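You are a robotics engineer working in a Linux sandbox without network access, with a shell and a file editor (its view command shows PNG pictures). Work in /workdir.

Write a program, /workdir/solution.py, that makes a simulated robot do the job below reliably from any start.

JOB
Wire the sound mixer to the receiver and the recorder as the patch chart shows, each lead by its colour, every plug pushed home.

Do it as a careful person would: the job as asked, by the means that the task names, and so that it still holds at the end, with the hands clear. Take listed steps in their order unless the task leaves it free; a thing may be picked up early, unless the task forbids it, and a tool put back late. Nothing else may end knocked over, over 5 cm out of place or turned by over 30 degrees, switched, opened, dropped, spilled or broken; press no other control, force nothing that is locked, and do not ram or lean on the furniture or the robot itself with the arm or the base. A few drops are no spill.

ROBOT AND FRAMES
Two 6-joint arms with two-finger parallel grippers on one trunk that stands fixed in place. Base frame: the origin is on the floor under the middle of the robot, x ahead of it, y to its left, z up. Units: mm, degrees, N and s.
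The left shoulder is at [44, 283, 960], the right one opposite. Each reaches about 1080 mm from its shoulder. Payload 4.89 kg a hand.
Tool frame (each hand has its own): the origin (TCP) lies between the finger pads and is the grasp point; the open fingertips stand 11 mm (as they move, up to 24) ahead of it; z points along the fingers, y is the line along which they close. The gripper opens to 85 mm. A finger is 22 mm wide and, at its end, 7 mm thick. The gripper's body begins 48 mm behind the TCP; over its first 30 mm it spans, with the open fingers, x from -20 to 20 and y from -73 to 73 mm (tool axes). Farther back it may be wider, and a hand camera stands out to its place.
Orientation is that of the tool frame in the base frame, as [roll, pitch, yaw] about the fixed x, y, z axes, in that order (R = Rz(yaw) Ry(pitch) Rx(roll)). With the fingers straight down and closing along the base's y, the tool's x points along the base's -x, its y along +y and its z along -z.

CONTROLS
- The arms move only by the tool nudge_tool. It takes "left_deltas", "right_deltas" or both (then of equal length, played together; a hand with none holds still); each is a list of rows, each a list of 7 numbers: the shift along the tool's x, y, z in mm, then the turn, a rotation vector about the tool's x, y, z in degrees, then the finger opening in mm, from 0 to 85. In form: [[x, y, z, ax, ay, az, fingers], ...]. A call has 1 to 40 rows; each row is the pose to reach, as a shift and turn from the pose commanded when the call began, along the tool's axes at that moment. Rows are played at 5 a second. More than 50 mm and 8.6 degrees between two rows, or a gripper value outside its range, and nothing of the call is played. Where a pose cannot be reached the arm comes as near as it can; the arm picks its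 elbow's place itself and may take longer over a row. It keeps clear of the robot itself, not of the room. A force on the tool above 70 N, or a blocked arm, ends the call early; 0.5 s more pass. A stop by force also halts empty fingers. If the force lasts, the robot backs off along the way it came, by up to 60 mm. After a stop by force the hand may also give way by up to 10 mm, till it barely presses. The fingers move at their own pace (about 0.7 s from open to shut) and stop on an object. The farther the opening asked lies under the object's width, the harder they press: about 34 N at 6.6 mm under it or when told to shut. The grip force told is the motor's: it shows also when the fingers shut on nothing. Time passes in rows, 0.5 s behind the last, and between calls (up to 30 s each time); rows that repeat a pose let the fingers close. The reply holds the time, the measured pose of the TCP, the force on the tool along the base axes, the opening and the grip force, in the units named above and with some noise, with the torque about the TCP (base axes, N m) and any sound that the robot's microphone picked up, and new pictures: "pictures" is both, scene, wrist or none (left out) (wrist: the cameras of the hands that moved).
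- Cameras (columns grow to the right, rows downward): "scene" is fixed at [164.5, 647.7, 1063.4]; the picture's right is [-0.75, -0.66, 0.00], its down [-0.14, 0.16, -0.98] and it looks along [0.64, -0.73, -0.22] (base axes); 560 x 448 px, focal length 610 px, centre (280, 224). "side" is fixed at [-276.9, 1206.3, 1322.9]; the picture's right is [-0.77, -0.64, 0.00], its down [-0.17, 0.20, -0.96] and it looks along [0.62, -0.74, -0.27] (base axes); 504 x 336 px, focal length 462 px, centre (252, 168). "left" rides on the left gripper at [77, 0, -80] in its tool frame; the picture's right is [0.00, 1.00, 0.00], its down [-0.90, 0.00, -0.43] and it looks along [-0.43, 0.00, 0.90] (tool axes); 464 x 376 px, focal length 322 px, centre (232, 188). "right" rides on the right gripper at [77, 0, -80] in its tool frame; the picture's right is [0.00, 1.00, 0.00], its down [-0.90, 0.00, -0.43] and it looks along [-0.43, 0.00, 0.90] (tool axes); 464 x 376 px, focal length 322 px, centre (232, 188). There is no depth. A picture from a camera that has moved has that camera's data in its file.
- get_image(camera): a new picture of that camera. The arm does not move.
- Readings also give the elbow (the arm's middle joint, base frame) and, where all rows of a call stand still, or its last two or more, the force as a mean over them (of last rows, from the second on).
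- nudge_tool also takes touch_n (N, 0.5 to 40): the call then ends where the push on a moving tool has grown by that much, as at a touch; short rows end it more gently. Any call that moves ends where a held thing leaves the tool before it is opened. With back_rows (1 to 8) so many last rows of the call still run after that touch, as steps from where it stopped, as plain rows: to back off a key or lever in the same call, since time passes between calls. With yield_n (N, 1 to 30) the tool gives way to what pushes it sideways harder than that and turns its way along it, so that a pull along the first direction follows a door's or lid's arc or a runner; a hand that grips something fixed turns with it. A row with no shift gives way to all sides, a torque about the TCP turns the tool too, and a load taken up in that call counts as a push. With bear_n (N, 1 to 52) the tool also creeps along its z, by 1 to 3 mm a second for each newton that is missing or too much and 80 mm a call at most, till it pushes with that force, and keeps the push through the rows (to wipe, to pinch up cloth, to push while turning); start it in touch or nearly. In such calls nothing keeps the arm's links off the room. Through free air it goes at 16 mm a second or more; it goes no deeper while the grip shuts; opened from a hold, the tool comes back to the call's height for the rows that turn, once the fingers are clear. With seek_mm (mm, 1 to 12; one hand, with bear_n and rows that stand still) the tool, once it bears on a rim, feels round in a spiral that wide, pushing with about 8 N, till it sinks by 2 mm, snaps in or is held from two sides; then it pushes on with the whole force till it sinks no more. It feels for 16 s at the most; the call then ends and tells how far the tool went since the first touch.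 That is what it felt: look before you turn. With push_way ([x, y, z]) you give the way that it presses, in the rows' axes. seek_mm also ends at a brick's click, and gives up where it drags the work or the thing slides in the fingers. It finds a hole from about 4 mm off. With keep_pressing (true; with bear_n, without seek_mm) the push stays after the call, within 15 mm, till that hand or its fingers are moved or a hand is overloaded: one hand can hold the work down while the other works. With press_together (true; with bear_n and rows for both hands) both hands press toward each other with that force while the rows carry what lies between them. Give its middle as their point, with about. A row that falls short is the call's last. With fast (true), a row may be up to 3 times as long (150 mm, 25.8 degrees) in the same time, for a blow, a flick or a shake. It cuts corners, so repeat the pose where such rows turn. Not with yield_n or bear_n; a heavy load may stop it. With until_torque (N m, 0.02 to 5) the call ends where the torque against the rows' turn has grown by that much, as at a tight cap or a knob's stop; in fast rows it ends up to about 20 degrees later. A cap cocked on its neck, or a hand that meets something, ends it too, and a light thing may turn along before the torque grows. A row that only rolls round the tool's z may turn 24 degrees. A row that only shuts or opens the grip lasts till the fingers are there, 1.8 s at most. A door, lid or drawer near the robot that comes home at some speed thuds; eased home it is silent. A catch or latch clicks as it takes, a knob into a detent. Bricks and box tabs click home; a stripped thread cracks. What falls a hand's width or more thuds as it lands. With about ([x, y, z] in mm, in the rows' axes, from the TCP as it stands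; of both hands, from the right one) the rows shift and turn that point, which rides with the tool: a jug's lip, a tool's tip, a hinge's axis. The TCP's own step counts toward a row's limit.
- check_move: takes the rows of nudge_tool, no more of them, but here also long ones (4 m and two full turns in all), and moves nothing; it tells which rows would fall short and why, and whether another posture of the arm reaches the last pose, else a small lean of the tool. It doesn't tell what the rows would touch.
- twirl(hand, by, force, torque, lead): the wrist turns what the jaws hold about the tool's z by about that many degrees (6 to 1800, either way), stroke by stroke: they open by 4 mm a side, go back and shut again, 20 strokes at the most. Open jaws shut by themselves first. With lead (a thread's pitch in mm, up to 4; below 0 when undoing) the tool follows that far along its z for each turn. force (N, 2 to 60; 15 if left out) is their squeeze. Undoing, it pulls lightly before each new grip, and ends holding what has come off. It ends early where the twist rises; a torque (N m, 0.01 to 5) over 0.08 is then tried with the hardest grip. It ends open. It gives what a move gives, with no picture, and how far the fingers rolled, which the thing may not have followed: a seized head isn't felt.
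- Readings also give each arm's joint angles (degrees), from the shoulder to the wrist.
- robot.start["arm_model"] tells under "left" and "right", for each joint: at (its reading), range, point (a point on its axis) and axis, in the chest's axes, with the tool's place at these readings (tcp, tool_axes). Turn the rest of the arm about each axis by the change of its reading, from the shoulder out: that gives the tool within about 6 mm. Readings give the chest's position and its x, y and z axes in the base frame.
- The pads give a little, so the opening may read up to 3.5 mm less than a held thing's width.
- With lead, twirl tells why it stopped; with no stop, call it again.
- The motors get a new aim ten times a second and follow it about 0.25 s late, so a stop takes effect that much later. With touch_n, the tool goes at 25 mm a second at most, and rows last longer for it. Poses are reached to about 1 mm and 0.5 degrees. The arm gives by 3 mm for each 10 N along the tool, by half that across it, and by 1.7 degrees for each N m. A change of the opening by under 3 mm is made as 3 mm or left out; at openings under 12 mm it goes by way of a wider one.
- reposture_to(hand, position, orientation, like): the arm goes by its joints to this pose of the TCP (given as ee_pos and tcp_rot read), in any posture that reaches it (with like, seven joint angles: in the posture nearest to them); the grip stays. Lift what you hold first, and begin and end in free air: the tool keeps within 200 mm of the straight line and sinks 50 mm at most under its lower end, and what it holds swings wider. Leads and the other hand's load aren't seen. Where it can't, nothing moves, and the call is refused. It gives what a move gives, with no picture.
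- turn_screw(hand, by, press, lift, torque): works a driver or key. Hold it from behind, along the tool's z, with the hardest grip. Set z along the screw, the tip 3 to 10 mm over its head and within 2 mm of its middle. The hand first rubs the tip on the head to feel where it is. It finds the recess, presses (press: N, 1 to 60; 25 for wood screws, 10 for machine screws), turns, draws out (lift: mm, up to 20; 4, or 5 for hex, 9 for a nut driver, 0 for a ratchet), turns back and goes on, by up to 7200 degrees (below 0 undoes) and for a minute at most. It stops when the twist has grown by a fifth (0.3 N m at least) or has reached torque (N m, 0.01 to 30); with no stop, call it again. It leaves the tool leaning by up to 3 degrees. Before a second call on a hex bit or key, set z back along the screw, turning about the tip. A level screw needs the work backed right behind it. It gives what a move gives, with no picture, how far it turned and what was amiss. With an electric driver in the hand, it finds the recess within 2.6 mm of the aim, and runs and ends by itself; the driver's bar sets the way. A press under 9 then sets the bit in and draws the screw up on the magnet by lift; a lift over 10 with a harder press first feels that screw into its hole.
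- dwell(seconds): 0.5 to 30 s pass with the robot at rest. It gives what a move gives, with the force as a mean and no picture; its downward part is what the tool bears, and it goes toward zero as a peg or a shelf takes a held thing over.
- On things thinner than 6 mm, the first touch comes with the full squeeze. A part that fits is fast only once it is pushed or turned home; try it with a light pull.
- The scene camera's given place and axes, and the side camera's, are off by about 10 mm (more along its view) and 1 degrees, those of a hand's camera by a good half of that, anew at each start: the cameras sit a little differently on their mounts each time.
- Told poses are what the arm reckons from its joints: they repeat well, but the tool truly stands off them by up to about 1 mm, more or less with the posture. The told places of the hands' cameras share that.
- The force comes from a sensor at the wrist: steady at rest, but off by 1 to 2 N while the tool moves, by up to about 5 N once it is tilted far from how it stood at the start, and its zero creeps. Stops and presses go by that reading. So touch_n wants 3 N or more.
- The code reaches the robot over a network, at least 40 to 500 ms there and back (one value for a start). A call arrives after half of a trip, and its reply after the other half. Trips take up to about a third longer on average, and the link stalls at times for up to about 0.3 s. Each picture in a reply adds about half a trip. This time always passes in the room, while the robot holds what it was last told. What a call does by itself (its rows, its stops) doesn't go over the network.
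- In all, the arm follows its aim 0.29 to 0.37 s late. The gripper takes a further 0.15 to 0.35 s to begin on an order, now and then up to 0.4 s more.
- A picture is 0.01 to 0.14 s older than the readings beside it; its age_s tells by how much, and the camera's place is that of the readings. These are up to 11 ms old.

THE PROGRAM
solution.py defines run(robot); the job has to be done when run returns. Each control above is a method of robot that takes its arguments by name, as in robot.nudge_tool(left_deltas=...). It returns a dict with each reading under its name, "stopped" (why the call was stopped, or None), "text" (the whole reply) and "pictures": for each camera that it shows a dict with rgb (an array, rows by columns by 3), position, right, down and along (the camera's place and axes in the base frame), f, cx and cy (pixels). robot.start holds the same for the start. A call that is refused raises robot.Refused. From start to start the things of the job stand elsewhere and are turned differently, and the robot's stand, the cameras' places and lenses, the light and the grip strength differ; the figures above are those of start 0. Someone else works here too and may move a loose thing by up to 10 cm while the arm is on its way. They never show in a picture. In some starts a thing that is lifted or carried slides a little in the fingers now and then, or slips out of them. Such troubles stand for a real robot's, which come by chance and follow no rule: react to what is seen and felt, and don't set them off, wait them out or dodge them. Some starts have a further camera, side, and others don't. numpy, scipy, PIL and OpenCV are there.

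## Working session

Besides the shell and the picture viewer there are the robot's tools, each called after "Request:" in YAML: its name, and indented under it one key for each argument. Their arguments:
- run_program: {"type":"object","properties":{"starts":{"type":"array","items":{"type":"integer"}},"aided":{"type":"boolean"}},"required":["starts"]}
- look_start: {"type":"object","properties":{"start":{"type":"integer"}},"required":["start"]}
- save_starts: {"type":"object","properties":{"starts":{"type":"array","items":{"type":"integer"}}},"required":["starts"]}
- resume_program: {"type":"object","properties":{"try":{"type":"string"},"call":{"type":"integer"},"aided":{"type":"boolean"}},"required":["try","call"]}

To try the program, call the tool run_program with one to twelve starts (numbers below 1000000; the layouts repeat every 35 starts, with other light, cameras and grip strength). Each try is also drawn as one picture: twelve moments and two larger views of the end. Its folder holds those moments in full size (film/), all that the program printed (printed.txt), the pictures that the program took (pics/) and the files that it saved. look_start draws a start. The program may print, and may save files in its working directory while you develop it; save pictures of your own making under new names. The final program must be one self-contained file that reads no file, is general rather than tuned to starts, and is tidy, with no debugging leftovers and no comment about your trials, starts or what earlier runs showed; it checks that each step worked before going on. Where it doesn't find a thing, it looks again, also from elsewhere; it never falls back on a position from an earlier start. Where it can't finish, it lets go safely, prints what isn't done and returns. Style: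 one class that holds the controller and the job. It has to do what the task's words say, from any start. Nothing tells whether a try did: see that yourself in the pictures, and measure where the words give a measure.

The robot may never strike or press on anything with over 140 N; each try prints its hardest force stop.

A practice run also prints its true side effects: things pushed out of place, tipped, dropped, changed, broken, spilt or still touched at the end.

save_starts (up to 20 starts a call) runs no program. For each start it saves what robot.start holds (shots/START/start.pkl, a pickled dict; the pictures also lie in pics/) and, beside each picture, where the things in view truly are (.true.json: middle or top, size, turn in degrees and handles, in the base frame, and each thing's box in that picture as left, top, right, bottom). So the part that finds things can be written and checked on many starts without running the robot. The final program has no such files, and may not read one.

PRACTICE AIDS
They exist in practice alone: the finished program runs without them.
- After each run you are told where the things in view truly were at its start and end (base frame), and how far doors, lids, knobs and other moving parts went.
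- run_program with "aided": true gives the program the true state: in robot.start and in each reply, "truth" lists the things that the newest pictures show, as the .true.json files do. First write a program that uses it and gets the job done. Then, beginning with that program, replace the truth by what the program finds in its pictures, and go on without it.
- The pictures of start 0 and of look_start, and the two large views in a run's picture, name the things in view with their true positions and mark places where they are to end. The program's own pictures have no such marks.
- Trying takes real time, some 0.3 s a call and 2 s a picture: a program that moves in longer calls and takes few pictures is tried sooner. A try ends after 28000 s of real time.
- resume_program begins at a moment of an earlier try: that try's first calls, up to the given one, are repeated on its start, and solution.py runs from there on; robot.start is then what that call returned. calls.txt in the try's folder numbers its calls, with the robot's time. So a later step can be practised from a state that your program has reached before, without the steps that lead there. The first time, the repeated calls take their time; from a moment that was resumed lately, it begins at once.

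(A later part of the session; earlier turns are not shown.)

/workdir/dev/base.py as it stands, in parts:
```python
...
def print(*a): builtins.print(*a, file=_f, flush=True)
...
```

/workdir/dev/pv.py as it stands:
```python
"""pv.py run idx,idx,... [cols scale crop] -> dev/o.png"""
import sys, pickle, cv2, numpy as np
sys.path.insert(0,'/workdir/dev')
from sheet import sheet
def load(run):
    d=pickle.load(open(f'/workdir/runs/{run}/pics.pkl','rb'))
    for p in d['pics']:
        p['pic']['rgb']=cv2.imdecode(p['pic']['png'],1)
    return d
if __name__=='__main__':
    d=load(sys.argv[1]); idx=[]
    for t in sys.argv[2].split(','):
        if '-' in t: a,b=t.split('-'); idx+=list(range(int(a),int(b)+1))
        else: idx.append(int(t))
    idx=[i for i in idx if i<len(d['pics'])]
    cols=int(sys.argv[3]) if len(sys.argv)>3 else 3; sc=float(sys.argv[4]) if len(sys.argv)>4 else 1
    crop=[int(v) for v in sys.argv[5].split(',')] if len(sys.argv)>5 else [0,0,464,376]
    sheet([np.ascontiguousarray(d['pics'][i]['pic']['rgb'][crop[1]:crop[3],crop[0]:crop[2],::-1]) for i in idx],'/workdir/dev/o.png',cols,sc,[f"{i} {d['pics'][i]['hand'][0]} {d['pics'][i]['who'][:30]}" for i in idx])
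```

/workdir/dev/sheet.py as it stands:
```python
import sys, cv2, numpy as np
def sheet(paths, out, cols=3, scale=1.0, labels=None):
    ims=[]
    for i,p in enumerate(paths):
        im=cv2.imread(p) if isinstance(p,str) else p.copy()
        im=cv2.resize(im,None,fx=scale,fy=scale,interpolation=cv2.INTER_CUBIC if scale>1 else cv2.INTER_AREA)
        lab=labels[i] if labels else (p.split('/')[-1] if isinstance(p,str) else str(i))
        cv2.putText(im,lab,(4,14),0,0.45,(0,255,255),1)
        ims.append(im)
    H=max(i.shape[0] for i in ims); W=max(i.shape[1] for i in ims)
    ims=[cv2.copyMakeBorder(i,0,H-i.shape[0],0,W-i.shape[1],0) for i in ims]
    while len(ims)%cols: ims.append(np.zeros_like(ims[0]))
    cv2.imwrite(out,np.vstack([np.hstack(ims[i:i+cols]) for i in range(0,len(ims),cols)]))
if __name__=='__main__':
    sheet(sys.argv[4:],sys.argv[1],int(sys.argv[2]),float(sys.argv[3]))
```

View /workdir/dev/o.png

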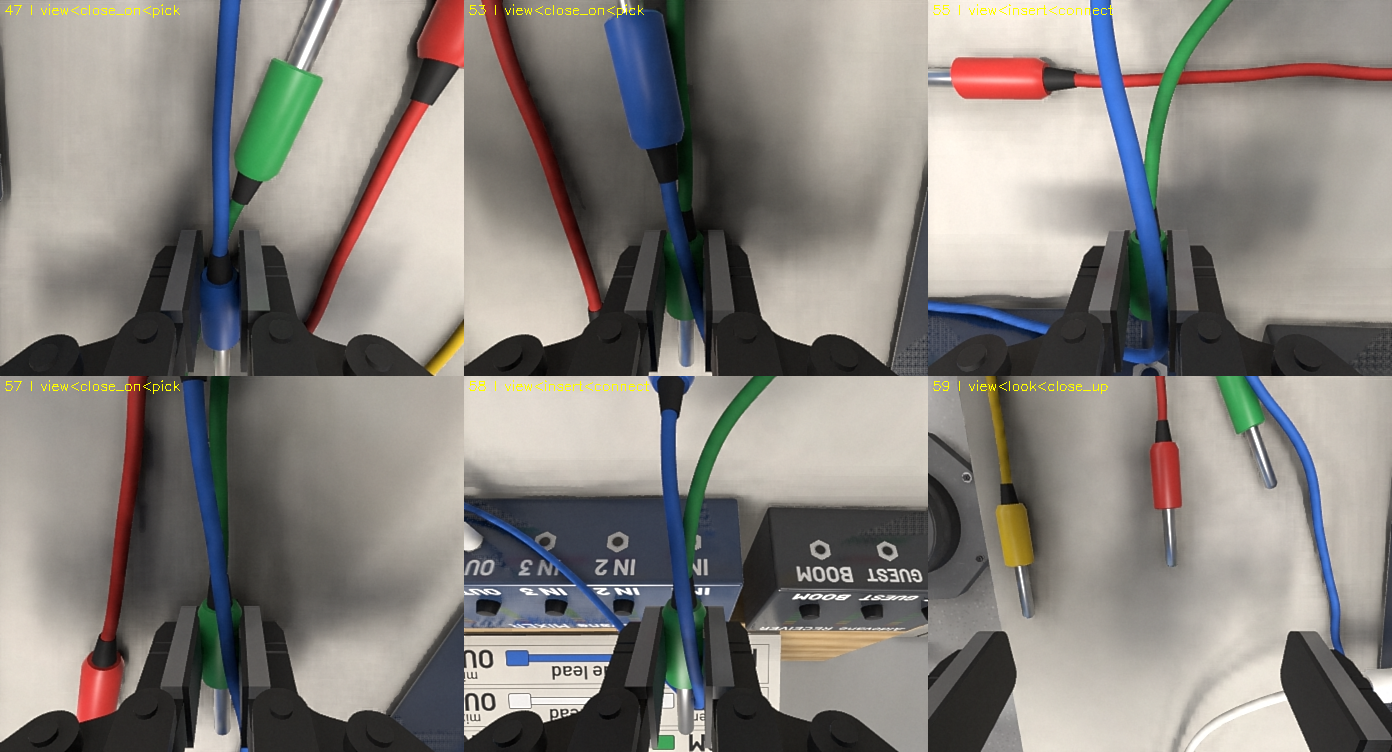

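```bash
cd /workdir; python3 dev/lg.py 009_start1; echo; echo ======; python3 dev/lg.py 009_start26; ls runs/009_start1 runs/009_start1/film
```

```text
@21 p9 calibration left 42 [0.3 0.3 3 0.3 0.2 -0.2 780.1 834.4 358.6 47.2 671.5 544 45 ] [0.2 0.3 0.5] | see13:y906/180/327(0.9),r829/253/310(0.85),g946/220/316(0.71),w622/385/140(0.62),b640/460/321(0.51) | see14:b644/456/138(0.81),r541/595/130(0.8),y572/473/136(0.79),g630/535/136(0.72),w624/383/140(0.69),w520/692/106(0.54) | see15:b970/152/316(0.82),g946/220/316(0.81),y906/180/328(0.79),w961/94/320(0.76) | see16:g630/536/136(0.9)
@36 p16 BOOM [629.5 536.1 746.8 135.5] l r-17 t0 c17.0 landed 0.0 closed17 -0.4 | see18:r542/595/130(0.84)
@55 p18 HOST [541.9 594.7 746.8 130.5] l r0 t0 c0.0 landed -0.4 closed19 1.0 | see20:y572/474/136(0.88)
@74 p20 GUEST [572.2 473.5 746.8 136 ] l r0 t0 c0.0 landed -0.5 closed21 0.0 | see22:w961/93/320(0.79)
@94 p22 LEFT [961 93 746.8 319.5] l r0 t20 c14.4 landed -0.5 closed23 -0.7 h-0.5 box24[1005.8 195.9 47.6] 0.86 h-1.0 entered 11.8 pushed T 31.3 | see26:b966/148/316(0.9)
@118 p26 RIGHT [966.3 148 746.8 316.5] l r5 t10 c26.5 landed -0.4 closed27 -8.6 hNone | see29:b980/140/7(0.84) | see30:b980/140/10(0.92)
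@143 p30 RIGHT [980.5 140.3 746.8 9.5] l r0 t20 c23.0 landed -0.5 closed31 -1.0 h-0.7 box32[1013.2 203.9 45.3] 0.89 h0.0 entered 11.1 pushed T 22.6 | see34: | see35: | see36:b725/364/121(0.74) | see37:b724/366/121(0.85)
@175 p37 OUT R [724.3 365.8 746.8 121 ] l r0 t0 c0.0 landed 12.6 closed38 -0.4 | see39:w496/370/191(0.54) | see40:w648/346/113(0.65) | see41:w648/348/113(0.88),w698/464/62(0.53),w707/495/93(0.51)
@194 p41 OUT L [648.1 348.1 746.8 113 ] l r0 t0 c0.0 landed -0.6 closed42 -0.1 h-0.3 box43[834.4 358.2 47.1] 0.92 h-0.1 entered 11.6 pushed T 30.6 | see45:g754/384/326(0.88)
@218 p45 IN 1 [753.8 384.2 746.8 326 ] l r17 t0 c17.0 landed 8.3 closed46 -0.7 | see47:g755/385/327(0.89)
@232 p47 IN 1 [754.6 385.2 746.8 327 ] l r17 t0 c18.8 landed 9.4 closed48 -0.4 | see49:r743/355/306(0.9)
@246 p49 IN 2 [743.3 355.1 746.8 306.5] l r0 t0 c0.0 landed 3.7 closed50 0.6 h0.6 box51[841.4 362.1 49.2] 0.92 h0.2 entered 11.9 pushed T 31.1 | see53:y746/305/318(0.88)
@270 p53 IN 3 [746.4 304.6 746.8 318.5] l r0 t0 c0.0 landed -0.4 closed54 -0.1 h0.2 box55[845.2 369.9 45.7] 0.95 h-0.7 entered 11.5 pushed T 21.9 | see57:g420/650/128(0.85)
@294 p57 BOOM [420.3 650.2 746.8 127.5] l r0 t0 c0.0 landed -0.6 closed58 0.6 h0.2 box59[671.1 543.8 45 ] 0.93 h-0.1 entered 12.1 pushed T 21.9 | see61: | see62: | see63:y476/485/130(0.85) | see64:y474/487/130(0.92)
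@326 p64 GUEST [473.9 486.7 746.8 130.5] l r0 t0 c0.0 landed -0.5 closed65 -0.4 h0.0 box66[672.1 543.4 45.4] 0.92 h-0.5 entered 11.8 pushed T 21.0 | see68: | see69: | see70:r478/570/130(0.81) | see71:r476/572/130(0.88)
@358 p71 HOST [476.2 571.7 746.8 130.5] l r0 t0 c0.0 landed -0.4 closed72 -0.5 h0.4 box73[672 544 45.3] 0.91 h0.0 entered 11.5 pushed T 21.6 | see75:b712/381/124(0.83)
@382 p75 OUT R [712.2 381.2 746.8 124.5] l r0 t0 c0.0 landed -0.6 closed76 -0.5 h-1.1 box77[845.8 370.3 45.2] 0.85 h-1.3 entered 10.2 pushed T 23.3 | see79:g818/355/-6(0.75) | see80:g819/355/-7(0.78)
@410 p80 IN 1 [818.7 354.8 746.8 -7 ] l r17 t10 c37.2 landed 31.2 closed81 -1.7 | see82:g818/355/-6(0.81)
@423 p82 IN 1 [818.1 354.7 746.8 -6 ] l r14 t10 c33.7 landed -0.2 closed83 0.6 hNone | see85:g825/352/32(0.36) | see86:g806/347/16(0.72)
@447 p86 IN 1 [805.5 347 746.8 16.5] l r10 t0 c16.0 landed -0.0 closed87 None | see88:g819/350/10(0.55)
@460 p88 IN 1 [819.4 350.5 746.8 10 ] l r10 t10 c26.3 landed -0.2 closed89 None box90[846 370.3 45.3] 0.98
@473 p90 gaps {OUT L: 0.1, OUT R: -1.0, IN 2: -0.6, IN 3: -1.2} box91[672.3 543.3 45.3] 0.97
@475 p91 gaps {BOOM: -0.6, HOST: -0.4, GUEST: -0.6} box92[1013.4 203.8 45.1] 0.97
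@477 p92 gaps {LEFT: -0.4, RIGHT: -0.6} box93[845.8 370.5 45.3] 0.97
@479 p93 gaps {OUT L: 0.3, OUT R: -0.6, IN 2: -0.6, IN 3: -1.2} box94[672.6 543.1 45.4] 0.97
@481 p94 gaps {BOOM: -0.8, HOST: -0.2, GUEST: -0.6} box95[1013.4 203.8 45.3] 0.96
@483 p95 gaps {LEFT: -0.6, RIGHT: -0.4} box96[846.1 370.4 45.2] 0.97
@485 p96 gaps {OUT L: -0.2, OUT R: -0.8, IN 2: -0.4, IN 3: -1.0} box97[672.6 543.7 45.5] 0.98
@487 p97 gaps {BOOM: -0.6, HOST: -0.4, GUEST: -0.6} box98[1013.5 204.2 45.1] 0.97
@489 p98 gaps {LEFT: -0.2, RIGHT: -0.4}
@490 p98 END filled 9 failures {HOST: 1, GUEST: 1, IN 1: 6, OUT R: 2, RIGHT: 1} real 770

======

@22 p9 calibration right 35 [0.1 2.4 9.5 0.3 0 -0.6 779.8 809.5 59.9 0.1 803.2 -185.7 -6.1] [0.2 0.3 0.4] | see13:b735/235/88(0.85),y655/-74/270(0.83),r797/-52/291(0.77),g774/-113/270(0.65),w792/-91/12(0.57)
@45 p20 calibration left 42 [0.2 2.9 -0.3 -0.2 -0.3 0.4 780.3 810 60.1 0.1 804 308 -3.6] [0.2 0.3 0.5] | see21:y648/373/88(0.82),b735/233/88(0.81),w621/288/92(0.78),r708/380/92(0.78),g775/333/88(0.67) | see22:b708/-209/268(0.81),w636/-156/274(0.81),y654/-71/271(0.78),r797/-50/294(0.76),g774/-111/270(0.61) | see23:b707/-210/267(0.82)
@53 p23 RIGHT [707.3 -209.7 746.5 267 ] r r0 t0 c0.0 landed -0.4 closed24 0.0 | see25:w636/-158/274(0.79),w738/-241/326(0.58)
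@72 p25 LEFT [635.8 -157.5 746.5 274 ] r r0 t0 c0.0 landed -0.7 closed26 0.0 | see27:g774/334/90(0.86)
@92 p27 BOOM [774.2 333.8 747 90.5] l r-20 t0 c20.0 landed 0.0 closed28 -0.4 | see29:r708/376/91(0.86)
@111 p29 HOST [708.3 376.2 747 91 ] l r0 t0 c0.0 landed -0.5 closed30 -0.5 | see31:y648/374/88(0.91)
@130 p31 GUEST [647.6 373.6 747 87.5] l r0 t0 c0.0 landed -0.7 closed32 -0.5 | see33: | see34: | see35: | see36:b732/-245/268(0.84) | see37:b742/198/442(0.39) | see38: | see39: | see40: | see41:b732/-244/267(0.8) | see42:b742/151/94(0.38) | see43: | see44:b746/202/96(0.38) | see45:b733/-241/268(0.81) | see46: | see47:b742/204/280(0.35) | see48:b732/-244/264(0.78) | see49:b742/200/91(0.51) | see50:b746/203/96(0.47)
@197 p50 OUT R [745.8 203.2 747 96 ] l r0 t0 c3.1 landed -0.8 closed51 0.4 | see52:w625/20/92(0.83)
@211 p52 OUT L [625 20.3 747 92 ] l r0 t0 c0.0 landed -0.7 closed53 -0.7 h0.2 box54[809.7 60.2 -0 ] 0.92 h-0.1 entered 11.6 pushed T 22.0 | see56:g756/172/276(0.85) | see57:g755/171/276(0.84)
@239 p57 IN 1 [755.4 171.2 747 276 ] l r5 t0 c5.0 landed 12.8 closed58 None | see59:g768/172/274(0.87)
@252 p59 IN 1 [767.6 172.4 747 274.5] l r14 t0 c14.0 landed 12.2 closed60 -0.5 | see61:r761/118/280(0.9)
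@265 p61 IN 2 [760.8 117.5 747 280.5] l r10 t0 c10.0 landed 3.0 closed62 1.2 h-0.1 box63[810.3 59.9 0.3] 0.94 h-0.3 entered 4.3 h-0.1 entered 11.7 pushed T 25.1 | see66:y655/93/264(0.82)
@292 p66 IN 3 [654.8 92.7 747 264 ] l r0 t0 c0.0 landed -0.7 closed67 0.4 h0.2 box68[811 59.9 0 ] 0.93 h-0.1 entered 11.6 pushed T 21.4 | see70:w725/-524/320(0.57) | see71:w797/-568/290(0.54) | see72:w630/-348/270(0.77) | see73:w628/-351/269(0.84)
@325 p73 LEFT [628.5 -350.8 746.5 269 ] r r0 t0 c0.0 landed -0.4 closed74 -0.5 h0.0 box75[803.1 -185.5 -5.8] 0.86 h0.0 entered 11.8 pushed T 21.5 | see77:b732/-240/266(0.77)
@349 p77 RIGHT [732.1 -239.5 746.5 266.5] r r0 t0 c0.0 landed -0.7 closed78 0.6 h-0.3 box79[803.5 -185.7 -6.1] 0.89 h-0.3 entered 11.8 pushed F 22.3 pushed F 8.0 pull 7.4 | see81:g770/617/86(0.77) | see82:g770/617/86(0.8)
@380 p82 BOOM [770.1 617.1 747 86 ] l r0 t0 c0.0 landed -0.8 closed83 -0.1 h0.2 box84[803.8 308 -3.7] 0.91 h-0.1 entered 11.5 pushed T 31.1 | see86: | see87: | see88:y666/417/80(0.78) | see89:y665/418/81(0.89)
@412 p89 GUEST [665.4 418.1 747 81 ] l r0 t0 c0.0 landed -0.8 closed90 -0.4 h0.4 box91[811 304.3 0.1] 0.93 h0.0 entered 11.8 pushed T 21.4 | see93: | see94: | see95:r713/468/77(0.76) | see96:r713/470/78(0.85)
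@444 p96 HOST [713.3 470.4 747 77.5] l r0 t0 c0.0 landed -0.7 closed97 0.2 h0.0 box98[810.9 304.5 0 ] 0.88 h-0.3 entered 11.8 pushed T 21.7 | see100: | see101:b747/150/74(0.89) | see102:b747/152/73(0.9)
@474 p102 OUT R [746.9 151.5 747 73 ] l r0 t0 c0.0 landed -0.7 closed103 0.6 hNone | see105:b715/155/130(0.88) | see106:b715/156/130(0.9)
@499 p106 OUT R [715.1 155.6 747 130.5] l r0 t0 c0.0 landed 3.5 closed107 4.6 h0.4 box108[808.3 57.1 1.2] 0.82 h0.0 entered 11.4 pushed T 25.3 | see110: | see111: | see112:g804/-34/280(0.46) box113[808.3 57.1 1.3] 0.96
@531 p113 gaps {OUT R: -0.6, OUT L: -0.4, IN 2: -0.6, IN 3: -0.4} box114[806.3 296.8 3.3] 0.96
@533 p114 gaps {GUEST: -0.6, HOST: -0.4, BOOM: -0.8} box115[808.6 -188.5 -1.7] 0.97
@536 p115 gaps {RIGHT: 5.7, LEFT: -0.8} closed116 -0.5 pushed T 10.4 box117[808.3 56.9 1.3] 0.97
@547 p117 gaps {OUT R: -0.6, OUT L: -0.4, IN 2: -0.8, IN 3: -0.4} box118[806.3 297 3.3] 0.97
@550 p118 gaps {GUEST: -0.6, HOST: -0.6, BOOM: -1.0} box119[810.7 -189.9 0.1] 0.97
@553 p119 gaps {RIGHT: -0.6, LEFT: -0.6} box120[808.3 56.9 1.3] 0.97
@555 p120 gaps {OUT R: -1.0, OUT L: -0.4, IN 2: -0.8, IN 3: -0.4} box121[806.3 297.3 3.3] 0.97
@558 p121 gaps {GUEST: -0.6, HOST: -0.4, BOOM: -0.8} box122[811 -190.3 -0.1] 0.97
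@561 p122 gaps {RIGHT: -0.4, LEFT: -0.8}
@562 p122 END filled 9 failures {HOST: 1, GUEST: 1, IN 1: 6, LEFT: 1, OUT R: 3} real 822
runs/009_start1:
calls.txt
film
film.png
log.txt
pics
pics.pkl
printed.txt
solution.py

runs/009_start1/film:
00_0s.png
01_42s.png
02_78s.png
03_120s.png
04_169s.png
05_237s.png
06_295s.png
07_409s.png
08_570s.png
09_709s.png
10_832s.png
11_969s.png
```

```bash
cd /workdir; python3 dev/pv.py 009_start1 13,14,15,37,38,41,45,46,47,49,80,83 4 0.8
```

```text
(no output)
```

View /workdir/dev/o.png

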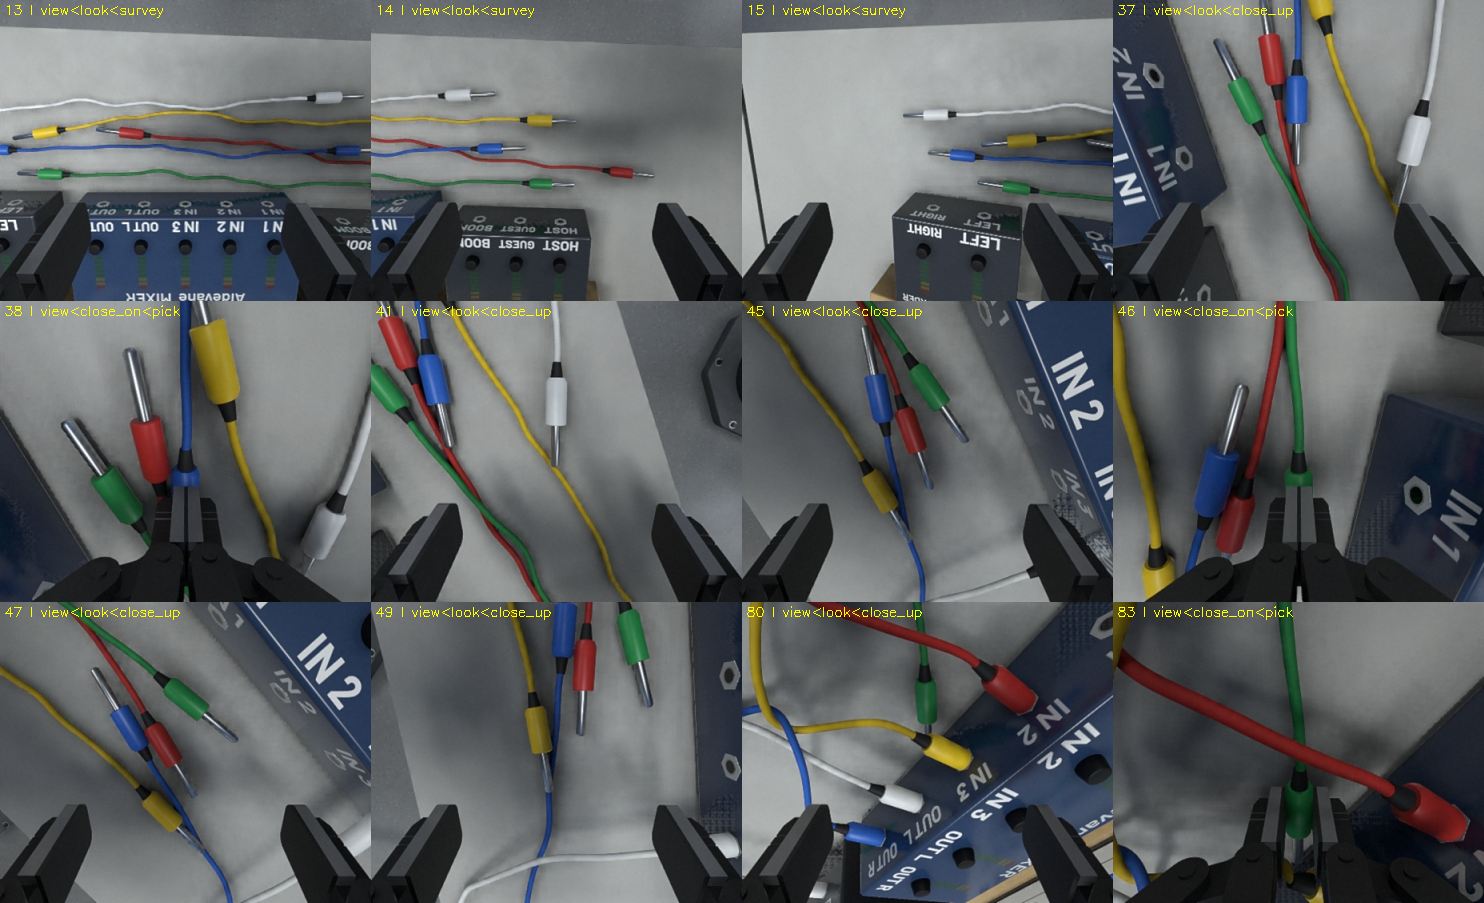

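```bash
cd /workdir; python3 dev/pv.py 009_start26 13,21,22,33,34,50,51,52,56,58,61,112 4 0.8; python3 dev/lg.py 009_start8 | cut -c1-420
```

```text
@23 p9 calibration right 35 [-2 -1.8 -21 -0.1 0.4 -0.4 780.9 851.4 -37.1 3.2 855.8 -271.4 1.3] [0.2 0.2 0.5] | see13:b806/85/94(0.83),w769/106/68(0.82),r744/-190/270(0.73),y768/-203/300(0.71),g814/-189/270(0.69)
@46 p20 calibration left 42 [2.9 -4.5 -9.9 -1 -0.2 -0.1 780.3 851 -35.9 3.3 859.3 210.5 0.1] [0.2 0.4 0.7] | see21:b806/84/93(0.82),r724/257/93(0.81),y691/231/89(0.78),g826/258/90(0.77),w768/106/68(0.68) | see22:w684/-331/264(0.87),b810/-360/270(0.84),y768/-201/297(0.81),r745/-187/272(0.8),g815/-185/269(0.7) | see23:b810/-360/270(0.89)
@54 p23 RIGHT [810.5 -359.8 747.6 269.5] r r0 t0 c4.6 landed -0.3 closed24 0.6 | see25:w685/-332/264(0.85),w766/-429/314(0.56)
@73 p25 LEFT [684.6 -331.7 747.6 264.5] r r0 t0 c0.0 landed -0.8 closed26 -0.7 | see27: | see28: | see29:g824/123/87(0.75) | see30:g824/124/88(0.89)
@101 p30 BOOM [824.2 124.3 747 87.5] l r-17 t0 c17.0 landed -0.3 closed31 0.0 | see32:r724/256/91(0.82)
@120 p32 HOST [723.5 256.5 747 91 ] l r0 t0 c0.0 landed -0.9 closed33 -0.4 | see34:y690/235/92(0.86)
@139 p34 GUEST [689.7 234.8 747 92.5] l r0 t0 c0.0 landed -0.7 closed35 -0.7 | see36: | see37: | see38:b814/-236/277(0.84) | see39:b813/-236/276(0.82) | see40:b761/205/111(0.83) | see41:b760/206/112(0.87)
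@172 p41 OUT R [759.9 205.9 747 111.5] l r0 t0 c7.1 landed -0.7 closed42 None | see43: | see44:w746/105/71(0.57) | see45: | see46:w707/-341/270(0.86) | see47: | see48: | see49: | see50: | see51: | see52: | see53: | see54: | see55:w929/-425/20(0.57) | see56:w708/-342/269(0.85),w798/-431/318(0.57)
@223 p56 OUT L [707.5 -341.7 747.6 269 ] r r0 t0 c0.0 landed -0.4 closed57 -0.1 h0.0 box58[851.4 -37.1 3.2] 0.94 h-0.1 entered 12.0 pushed T 20.0 | see60:g808/68/294(0.91) | see61:g808/67/294(0.89)
@252 p61 IN 1 [807.7 67 747 294.5] l r17 t0 c17.5 landed -0.3 closed62 None | see63:g825/43/294(0.89)
@266 p63 IN 1 [824.9 42.6 747 294 ] l r20 t20 c41.9 landed -0.4 closed64 3.6 h-0.3 box65[852.1 -36.5 4 ] 0.78 h0.6 entered 12.1 pushed T 34.8 | see67:r733/19/274(0.78)
@290 p67 IN 2 [732.8 18.8 747 274 ] l r0 t0 c0.7 landed -1.0 closed68 -0.1 h0.4 box69[860.8 -32.7 0 ] 0.92 h0.4 entered 11.2 pushed F 8.6 pushed F 6.0e-05 pull 3.2 | see71: | see72:y853/45/50(0.72) | see73:y854/47/44(0.68) | see74:y854/46/44(0.68) | see75:y698/342/82(0.85),y851/27/-4(0.56) | see76: | see77: | see78: | see79: | see80:w745/106/18(0.59) | see81:w744/106/20(0.6)
@343 p81 LEFT [744.3 105.8 747.6 20 ] r r0 t0 c3.9 landed -0.0 closed82 None | see83:b814/-232/266(0.94)
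@357 p83 RIGHT [814 -231.8 747.6 265.5] r r14 t0 c14.0 landed 0.1 closed84 0.8 h-0.3 box85[856 -271.6 1.2] 0.9 h-0.1 entered 11.9 pushed T 22.3 | see87: | see88: | see89:g779/395/82(0.79) | see90:g779/396/80(0.79)
@390 p90 BOOM [778.6 396.1 747 80.5] l r0 t0 c0.0 landed -0.8 closed91 0.0 h0.2 box92[859.3 210.5 0.1] 0.92 h0.2 entered 12.0 pushed T 20.2 | see94:y701/343/78(0.91)
@414 p94 GUEST [700.9 343.1 747 78.5] l r0 t0 c0.0 landed 3.3 closed95 7.0 h0.6 box96[859.3 209.9 0.5] 0.92 h0.2 entered 12.4 pushed T 20.2 | see98: | see99: | see100:r715/369/82(0.83) | see101:r715/370/81(0.88)
@446 p101 HOST [715.4 370.2 747 81 ] l r0 t0 c0.0 landed -0.7 closed102 -0.4 h0.0 box103[859.6 210.7 0.3] 0.9 h-0.3 entered 12.4 pushed T 19.8 | see105: | see106: | see107:b772/74/81(0.83) | see108:b772/77/438(0.59)
@479 p108 OUT R [772 76.8 747.6 438 ] r r0 t0 c7.2 landed 0.0 closed109 3.2 h-2.1 | see111: | see112:w721/27/42(0.59) | see113: | see114:w723/23/28(0.64),w798/5/316(0.55)
@509 p114 LEFT [722.8 22.7 747.6 27.5] r r0 t0 c1.3 landed -0.2 closed115 0.2 <thud@519> h-0.1 box116[857.5 -272.8 2.5] 0.88 h0.0 entered 12.1 pushed T 20.8 | see118: | see119: | see120:b799/-161/348(0.7) | see121:b801/-159/344(0.74)
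@540 p121 OUT R [800.6 -158.9 747.6 344 ] r r0 t0 c0.8 landed 3.1 closed122 6.0 h0.2 box123[861.1 -17.6 13.5] 0.24 box123[830.7 -70.9 14.6] 0.81 h0.2 entered 13.2 pushed F 0.3 pushed F 3.6 pull 0.2 box125[830.6 -70.9 14.5] 0.96
@570 p125 gaps {OUT L: -0.8, IN 1: 0.0, IN 2: 14.2} closed126 -1.0 pushed T 16.8 box127[859.7 209.4 2.1] 0.17 box127[836.6 158.3 22.5] 0.96
@582 p127 gaps {GUEST: -0.4, HOST: -0.6, BOOM: -0.4} box128[858.6 -271.9 1.7] 0.96
@585 p128 gaps {RIGHT: -0.4, LEFT: -0.8} box129[831.5 -70.6 14.1] 0.96
@587 p129 gaps {OUT L: -1.2, IN 1: -0.6, IN 2: -0.8} box130[836.6 158.3 22.4] 0.96
@590 p130 gaps {GUEST: -0.6, HOST: -0.6, BOOM: -0.4} box131[858.8 -271.7 1.7] 0.96
@593 p131 gaps {RIGHT: -0.6, LEFT: -0.8} box132[831.3 -70.6 14.1] 0.96
@595 p132 gaps {OUT L: -0.8, IN 1: -0.6, IN 2: -0.6} box133[836.8 158.2 22.5] 0.96
@598 p133 gaps {GUEST: -0.4, HOST: -0.6, BOOM: -0.4} box134[858.7 -271.6 1.7] 0.96
@601 p134 gaps {RIGHT: -0.4, LEFT: -0.8}
@602 p134 END filled 8 failures {HOST: 1, IN 3: 6, IN 1: 1, BOOM: 1, OUT L: 1, LEFT: 2, OUT R: 6} real 1021
```

View /workdir/dev/o.png

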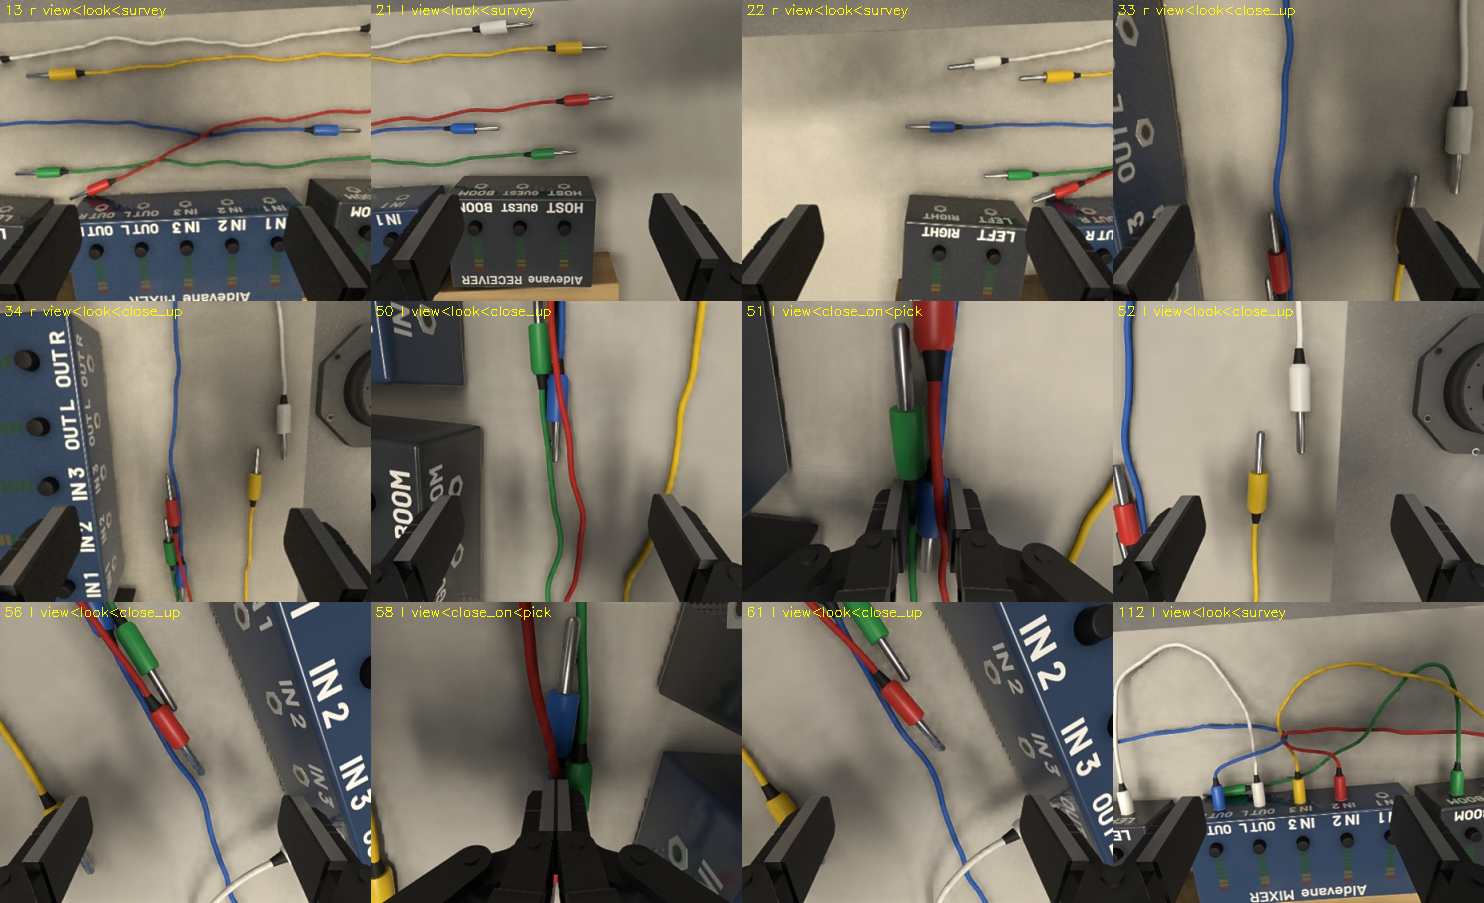

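```bash
cd /workdir; ls shots/0 shots/0/pics; python3 - <<'E'
import json
t=json.load(open('shots/0/pics/'+[f for f in __import__('os').listdir('shots/0/pics') if 'scene.true' in f][0]))
print(json.dumps(t)[:1500])
E
```

```text
shots/0:
pics
start.pkl

shots/0/pics:
000_left.json
000_left.png
000_left.true.json
000_right.json
000_right.png
000_right.true.json
000_scene.json
000_scene.png
000_scene.true.json
000_side.json
000_side.png
000_side.true.json
{"time_s": 0.0, "things": [{"name": "red jack lead", "centre": [691.0, 92.0, 743.0], "corners": [[700.0, -108.0, 747.0], [700.0, -108.0, 747.0], [681.0, 291.0, 747.0], [681.0, 291.0, 747.0]], "top_z": 747.0, "box": [134, 302, 340, 402]}, {"name": "red jack plug", "centre": [680.0, 324.0, 747.0], "size": [13.0, 14.0, 70.0], "yaw": 3.0, "tilt": 90, "foot_top_z": [740.0, 753.0], "box": [75, 398, 135, 430]}, {"name": "red jack plug", "centre": [701.0, -141.0, 747.0], "size": [13.0, 14.0, 70.0], "yaw": 3.0, "tilt": 90, "foot_top_z": [740.0, 753.0], "box": [338, 291, 363, 306]}, {"name": "yellow jack lead", "centre": [635.0, -19.0, 743.0], "corners": [[637.0, -219.0, 747.0], [637.0, -219.0, 747.0], [633.0, 181.0, 747.0], [633.0, 181.0, 747.0]], "top_z": 747.0, "box": [239, 294, 411, 380]}, {"name": "yellow jack plug", "centre": [633.0, 214.0, 747.0], "size": [13.0, 14.0, 70.0], "yaw": 1.0, "tilt": 90, "foot_top_z": [740.0, 753.0], "box": [192, 376, 241, 404]}, {"name": "yellow jack plug", "centre": [637.0, -252.0, 747.0], "size": [13.0, 14.0, 70.0], "yaw": 1.0, "tilt": 90, "foot_top_z": [740.0, 753.0], "box": [409, 284, 431, 297]}, {"name": "green jack lead", "centre": [766.0, 60.0, 743.0], "corners": [[774.0, -140.0, 747.0], [774.0, -140.0, 747.0], [757.0, 260.0, 747.0], [757.0, 260.0, 747.0]], "top_z": 747.0, "box": [118, 287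, 315, 370]}, {"name": "green jack plug", "centre": [756.0, 293.0, 747.0], "size": [13.0, 14.0, 70.0], "yaw": 3.0, "tilt": 90, "foot_top_z": [740.0, 753.0], 
```

```bash
cd /workdir; cat > dev/lay.py <<'E'
import json,glob,numpy as np
def layout(n):
    things={}
    for f in glob.glob(f'/workdir/shots/{n}/pics/*.true.json'):
        for t in json.load(open(f))['things']:
            things[(t['name'],tuple(t['centre']))]=t
    T=list(things.values())
    return T
if __name__=='__main__':
  print(sorted({t['name'] for t in layout(0)}))
  for n in range(35):
    T=layout(n)
    m=[t for t in T if 'mixer' in t['name'] and 'size' in t][0]
    bx=[t for t in T if t['name'].split()[-1] in('mixer','receiver','recorder')]
    c=np.array([t['centre'][:2] for t in bx]); 
    r=[t for t in bx if 'receiver' in t['name']]; q=[t for t in bx if 'recorder' in t['name']]
    d=np.array(r[0]['centre'][:2])-np.array((q or [m])[0]['centre'][:2]) if r else np.array(m['centre'][:2])-np.array(q[0]['centre'][:2])
    yaw=round((np.degrees(np.arctan2(d[1],d[0]))-90)/5)*5
    a=np.array([np.cos(np.radians(yaw)),np.sin(np.radians(yaw))]); l=np.array([-a[1],a[0]])
    o=np.array(m['centre'][:2])-60*a
    s=f'{n:2d} yaw{yaw:4d} o{o.round().astype(int)} '
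    rows=[]
    for col in('red','yellow','green','white','blue'):
        P=sorted([(round((np.array(t['centre'][:2])-o)@l),round((np.array(t['centre'][:2])-o)@a)) for t in T if t['name']==col+' jack plug'])
        rows.append((-np.mean([p[1] for p in P]),col[0].upper() if col in('white','blue') else col[0],P))
    print(s,' '.join(c+':'+'|'.join(f'{u},{-v}' for u,v in P) for _,c,P in sorted(rows)))
E
python3 dev/lay.py
```

```text
['blue jack lead', 'blue jack plug', 'green jack lead', 'green jack plug', 'red jack lead', 'red jack plug', 'white jack lead', 'white jack plug', 'yellow jack lead', 'yellow jack plug']Traceback (most recent call last):
  File "/workdir/dev/lay.py", line 13, in <module>
    m=[t for t in T if 'mixer' in t['name'] and 'size' in t][0]
      ~~~~~~~~~~~~~~~~~~~~~~~~~~~~~~~~~~~~~~~~~~~~~~~~~~~~~~^^^
IndexError: list index out of range
```

```bash
cd /workdir; python3 - <<'E'
import json
t=json.load(open('shots/0/pics/000_scene.true.json'))
print(t.keys())
for k in t:
    if k!='things': print(k, json.dumps(t[k])[:900])
print([x['name'] for x in t['things']])
E
grep -n "true.json" dev/*.py | head; cat runs/009_start8/printed.txt | head -20; sed -n 1,40p dev/t_vis.py
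```

```text
dict_keys(['time_s', 'things'])
time_s 0.0
['red jack lead', 'red jack plug', 'red jack plug', 'yellow jack lead', 'yellow jack plug', 'yellow jack plug', 'green jack lead', 'green jack plug', 'green jack plug', 'white jack lead', 'white jack plug', 'white jack plug', 'blue jack lead', 'blue jack plug', 'blue jack plug']
dev/g5.py:8:    for f in glob.glob(f'shots/{s}/pics/*.true.json'):
dev/lay.py:4:    for f in glob.glob(f'/workdir/shots/{n}/pics/*.true.json'):
dev/t_plugs.py:5:    t=json.load(open(f'/workdir/shots/{s}/pics/000_scene.true.json'))['things']; out=[]
Not done: the yellow plug is not known to be home in IN 3 of the mixer.
Not done: the blue plug is not known to be home in OUT R of the mixer.
from t_plugs import *
from sheet import sheet
def draw(v,P,least=0):
    im=cv2.resize(v.rgb[...,::-1],None,fx=1.3,fy=1.3,interpolation=cv2.INTER_CUBIC)
    for p in P:
        if p.quality<least: continue
        a,b,c=(1.3*project(v,p.place[:3]+np.outer([-25,0,45],heading(p.place[3])))).astype(int)
        cv2.line(im,tuple(a),tuple(c),(255,0,255),1); cv2.circle(im,tuple(a),3,(0,255,255),1)
        cv2.putText(im,f'{p.colour[0]}{p.quality*100:.0f}',tuple(b+[0,-10]),0,0.45,(255,0,255),1)
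    return im
if __name__=='__main__':
    ims=[]
    for a in sys.argv[1:]:
        v=make_view(pickle.load(open(f'/workdir/shots/{a[:-1]}/start.pkl','rb'))['pictures'][{'l':'left','r':'right'}[a[-1]]])
        ims.append(draw(v,find_plugs(v,747,list(CHART)),0.3))
    sheet(ims,'/workdir/dev/o.png',3,labels=sys.argv[1:])
```

```bash
cd /workdir; cat > dev/lay.py <<'E'
import json,glob,numpy as np
def layout(n):
    things={}
    for f in glob.glob(f'/workdir/shots/{n}/pics/*.true.json'):
        for t in json.load(open(f))['things']:
            things[(t['name'],tuple(t['centre']))]=t
    return list(things.values())
if __name__=='__main__':
  for n in range(35):
    T=layout(n)
    ds=[]
    for t in T:
        if 'lead' in t['name']:
            c=np.array(t['corners']); d=c[2,:2]-c[0,:2]; ds.append((np.degrees(np.arctan2(d[1],d[0]))%180)-90)
    yaw=round(np.median(ds)/5)*5
    a=np.array([np.cos(np.radians(yaw)),np.sin(np.radians(yaw))]); l=np.array([-a[1],a[0]])
    o=np.mean([t['centre'][:2] for t in T if 'plug' in t['name']],0)
    s=f'{n:2d} yaw{yaw:4d} o{o.round().astype(int)} '
    rows=[]
    for col in('red','yellow','green','white','blue'):
        P=sorted([(round((np.array(t['centre'][:2])-o)@l),round((np.array(t['centre'][:2])-o)@a)) for t in T if t['name']==col+' jack plug'])
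        rows.append((-np.mean([p[1] for p in P]),col[0].upper() if col in('white','blue') else col[0],P))
    print(s,' '.join(c+':'+'|'.join(f'{u},{v}' for u,v in P) for _,c,P in sorted(rows)))
E
python3 dev/lay.py
```

```text
 0 yaw   0 o[701 -11]  g:-162,74|304,55 B:-298,31|168,40 r:-130,0|335,-21 W:-333,-13|133,-31 y:-241,-64|225,-68
 1 yaw  45 o[762 335]  g:-220,48|245,48 B:-286,18|180,2 r:-114,-11|350,30 y:-220,-6|242,-37 W:-321,-28|144,-64
 2 yaw   0 o[696  27]  g:-186,59|280,76 B:-311,10|154,38 r:-182,44|279,-18 W:-291,-45|175,-27 y:-190,-62|276,-71
 3 yaw   0 o[755 -24]  g:-192,74|274,68 B:-315,13|151,28 r:-164,3|302,13 W:-327,-34|139,-33 y:-166,-56|299,-73
 4 yaw  -5 o[720  14]  B:-331,43|-65,136 r:-58,-6|400,70 g:-167,63|286,-29 W:-334,-27|131,-45 y:-162,-78|301,-126
 5 yaw   0 o[749 -43]  g:-193,73|273,86 B:-329,12|136,28 r:-182,-20|283,-12 W:-278,-31|188,-16 y:-181,-52|285,-72
 6 yaw   0 o[735 -84]  g:-142,-12|309,67 r:-192,24|274,25 B:-311,73|124,-56 W:-355,-34|111,-13 y:-142,-39|324,-38
 7 yaw   0 o[749  77]  g:-179,56|287,67 B:-291,16|173,51 r:-196,6|270,5 W:-290,-35|176,-25 y:-207,-65|259,-73
 8 yaw   0 o[764 -34]  g:-164,50|301,62 B:-335,46|129,41 r:-166,-19|300,-41 y:-176,9|274,-73 W:-307,-81|148,9
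 9 yaw   0 o[705  50]  g:-202,72|264,63 B:-290,62|176,36 r:-206,6|260,2 W:-300,-79|162,-27 y:-166,-59|300,-78
10 yaw   5 o[765 -82]  g:-180,69|284,83 r:-129,-8|333,49 B:-297,26|168,12 W:-363,-44|103,-32 y:-191,-101|272,-54
11 yaw   0 o[757  31]  g:-186,71|280,68 B:-360,68|105,37 r:-188,-18|278,-2 W:-279,-25|187,-41 y:-150,-81|316,-74
12 yaw   0 o[753 -79]  g:-138,73|328,77 B:-290,23|176,32 r:-163,4|302,-17 W:-348,-22|118,-27 y:-224,-81|242,-66
13 yaw -45 o[ 548 -456]  g:-164,60|302,48 B:-296,43|171,39 r:-188,-2|278,8 W:-285,-21|181,-30 y:-232,-78|234,-68
14 yaw   0 o[741  37]  g:-251,95|215,87 r:-155,25|311,14 B:-254,11|209,-15 W:-349,-4|101,-81 y:-148,-67|318,-61
15 yaw   0 o[711  96]  g:-219,63|247,63 B:-387,35|79,24 r:-120,5|346,28 W:-336,-53|130,-36 y:-104,-68|362,-61
16 yaw  -5 o[701  16]  B:-345,136|110,35 g:-170,45|295,27 r:-179,3|286,-15 W:-304,-42|162,-28 y:-158,-98|304,-63
17 yaw   0 o[704  13]  g:-164,63|301,44 B:-269,51|197,37 r:-152,3|308,-27 W:-288,-8|174,-30 y:-287,-68|179,-63
18 yaw   0 o[703 -46]  g:-208,67|258,62 B:-378,17|87,46 r:-157,9|309,-2 W:-192,-27|274,-33 y:-230,-60|236,-75
19 yaw   0 o[753  -6]  g:-163,69|303,73 B:-278,40|188,35 r:-164,-12|302,-3 W:-375,-4|89,-40 y:-182,-83|284,-77
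20 yaw   0 o[753  62]  g:-185,71|281,71 B:-297,35|168,47 r:-172,-8|294,-12 W:-328,-44|138,-17 y:-184,-73|282,-72
21 yaw   0 o[757 -37]  g:-190,73|276,77 B:-358,44|108,44 r:-190,-11|276,-18 W:-283,-30|183,-29 y:-143,-74|323,-80
22 yaw   0 o[776 -15]  g:-193,33|273,43 B:-281,11|184,19 r:-204,-3|261,-17 W:-393,-4|72,-27 y:-82,-92|367,33
23 yaw   0 o[707  23]  g:-211,66|255,64 B:-324,16|142,29 r:-175,-19|290,12 W:-337,-20|129,-31 y:-119,-78|346,-40
24 yaw   0 o[750   2]  g:-187,71|279,72 B:-355,52|111,42 r:-182,4|284,-2 W:-272,-59|193,-36 y:-170,-66|296,-78
25 yaw   0 o[702  -1]  g:-172,72|294,72 B:-307,6|159,27 r:-161,1|305,5 W:-319,-25|147,-24 y:-204,-64|262,-70
26 yaw   0 o[706 100]  g:-223,68|243,68 r:-161,94|289,2 B:-320,1|145,30 y:-184,-52|282,-58 W:-267,-69|198,-86
27 yaw   0 o[706  46]  g:-220,52|246,66 B:-318,40|148,20 r:-170,-34|296,6 W:-348,-6|116,-30 y:-108,-66|358,-50
28 yaw   0 o[702  17]  g:-257,75|209,84 B:-281,22|185,32 r:-122,-4|344,4 W:-276,-33|190,-27 y:-231,-77|235,-74
29 yaw   0 o[760  23]  g:-194,70|273,65 B:-323,68|142,43 r:-199,7|266,-19 W:-340,-61|126,-43 y:-107,-67|359,-67
30 yaw   0 o[757   5]  g:-171,64|294,48 B:-352,80|110,27 r:-179,2|287,10 W:-284,-29|182,-33 y:-178,-84|288,-82
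31 yaw   0 o[764 -17]  g:-200,56|266,46 B:-349,36|114,22 r:-126,-8|340,6 y:-153,32|302,-42 W:-327,-58|137,-90
32 yaw   0 o[757  92]  g:-183,83|283,65 B:-317,45|137,30 r:-193,-2|273,26 W:-273,-44|193,-47 y:-195,-74|271,-86
33 yaw   0 o[756 -23]  g:-190,56|276,68 B:-272,20|193,30 r:-172,4|294,10 W:-375,-28|91,-22 y:-157,-72|309,-66
34 yaw  -5 o[701   2]  g:-186,87|278,45 B:-320,37|145,29 W:-336,-12|130,-24 r:-166,-33|294,-10 y:-152,-63|313,-56
```

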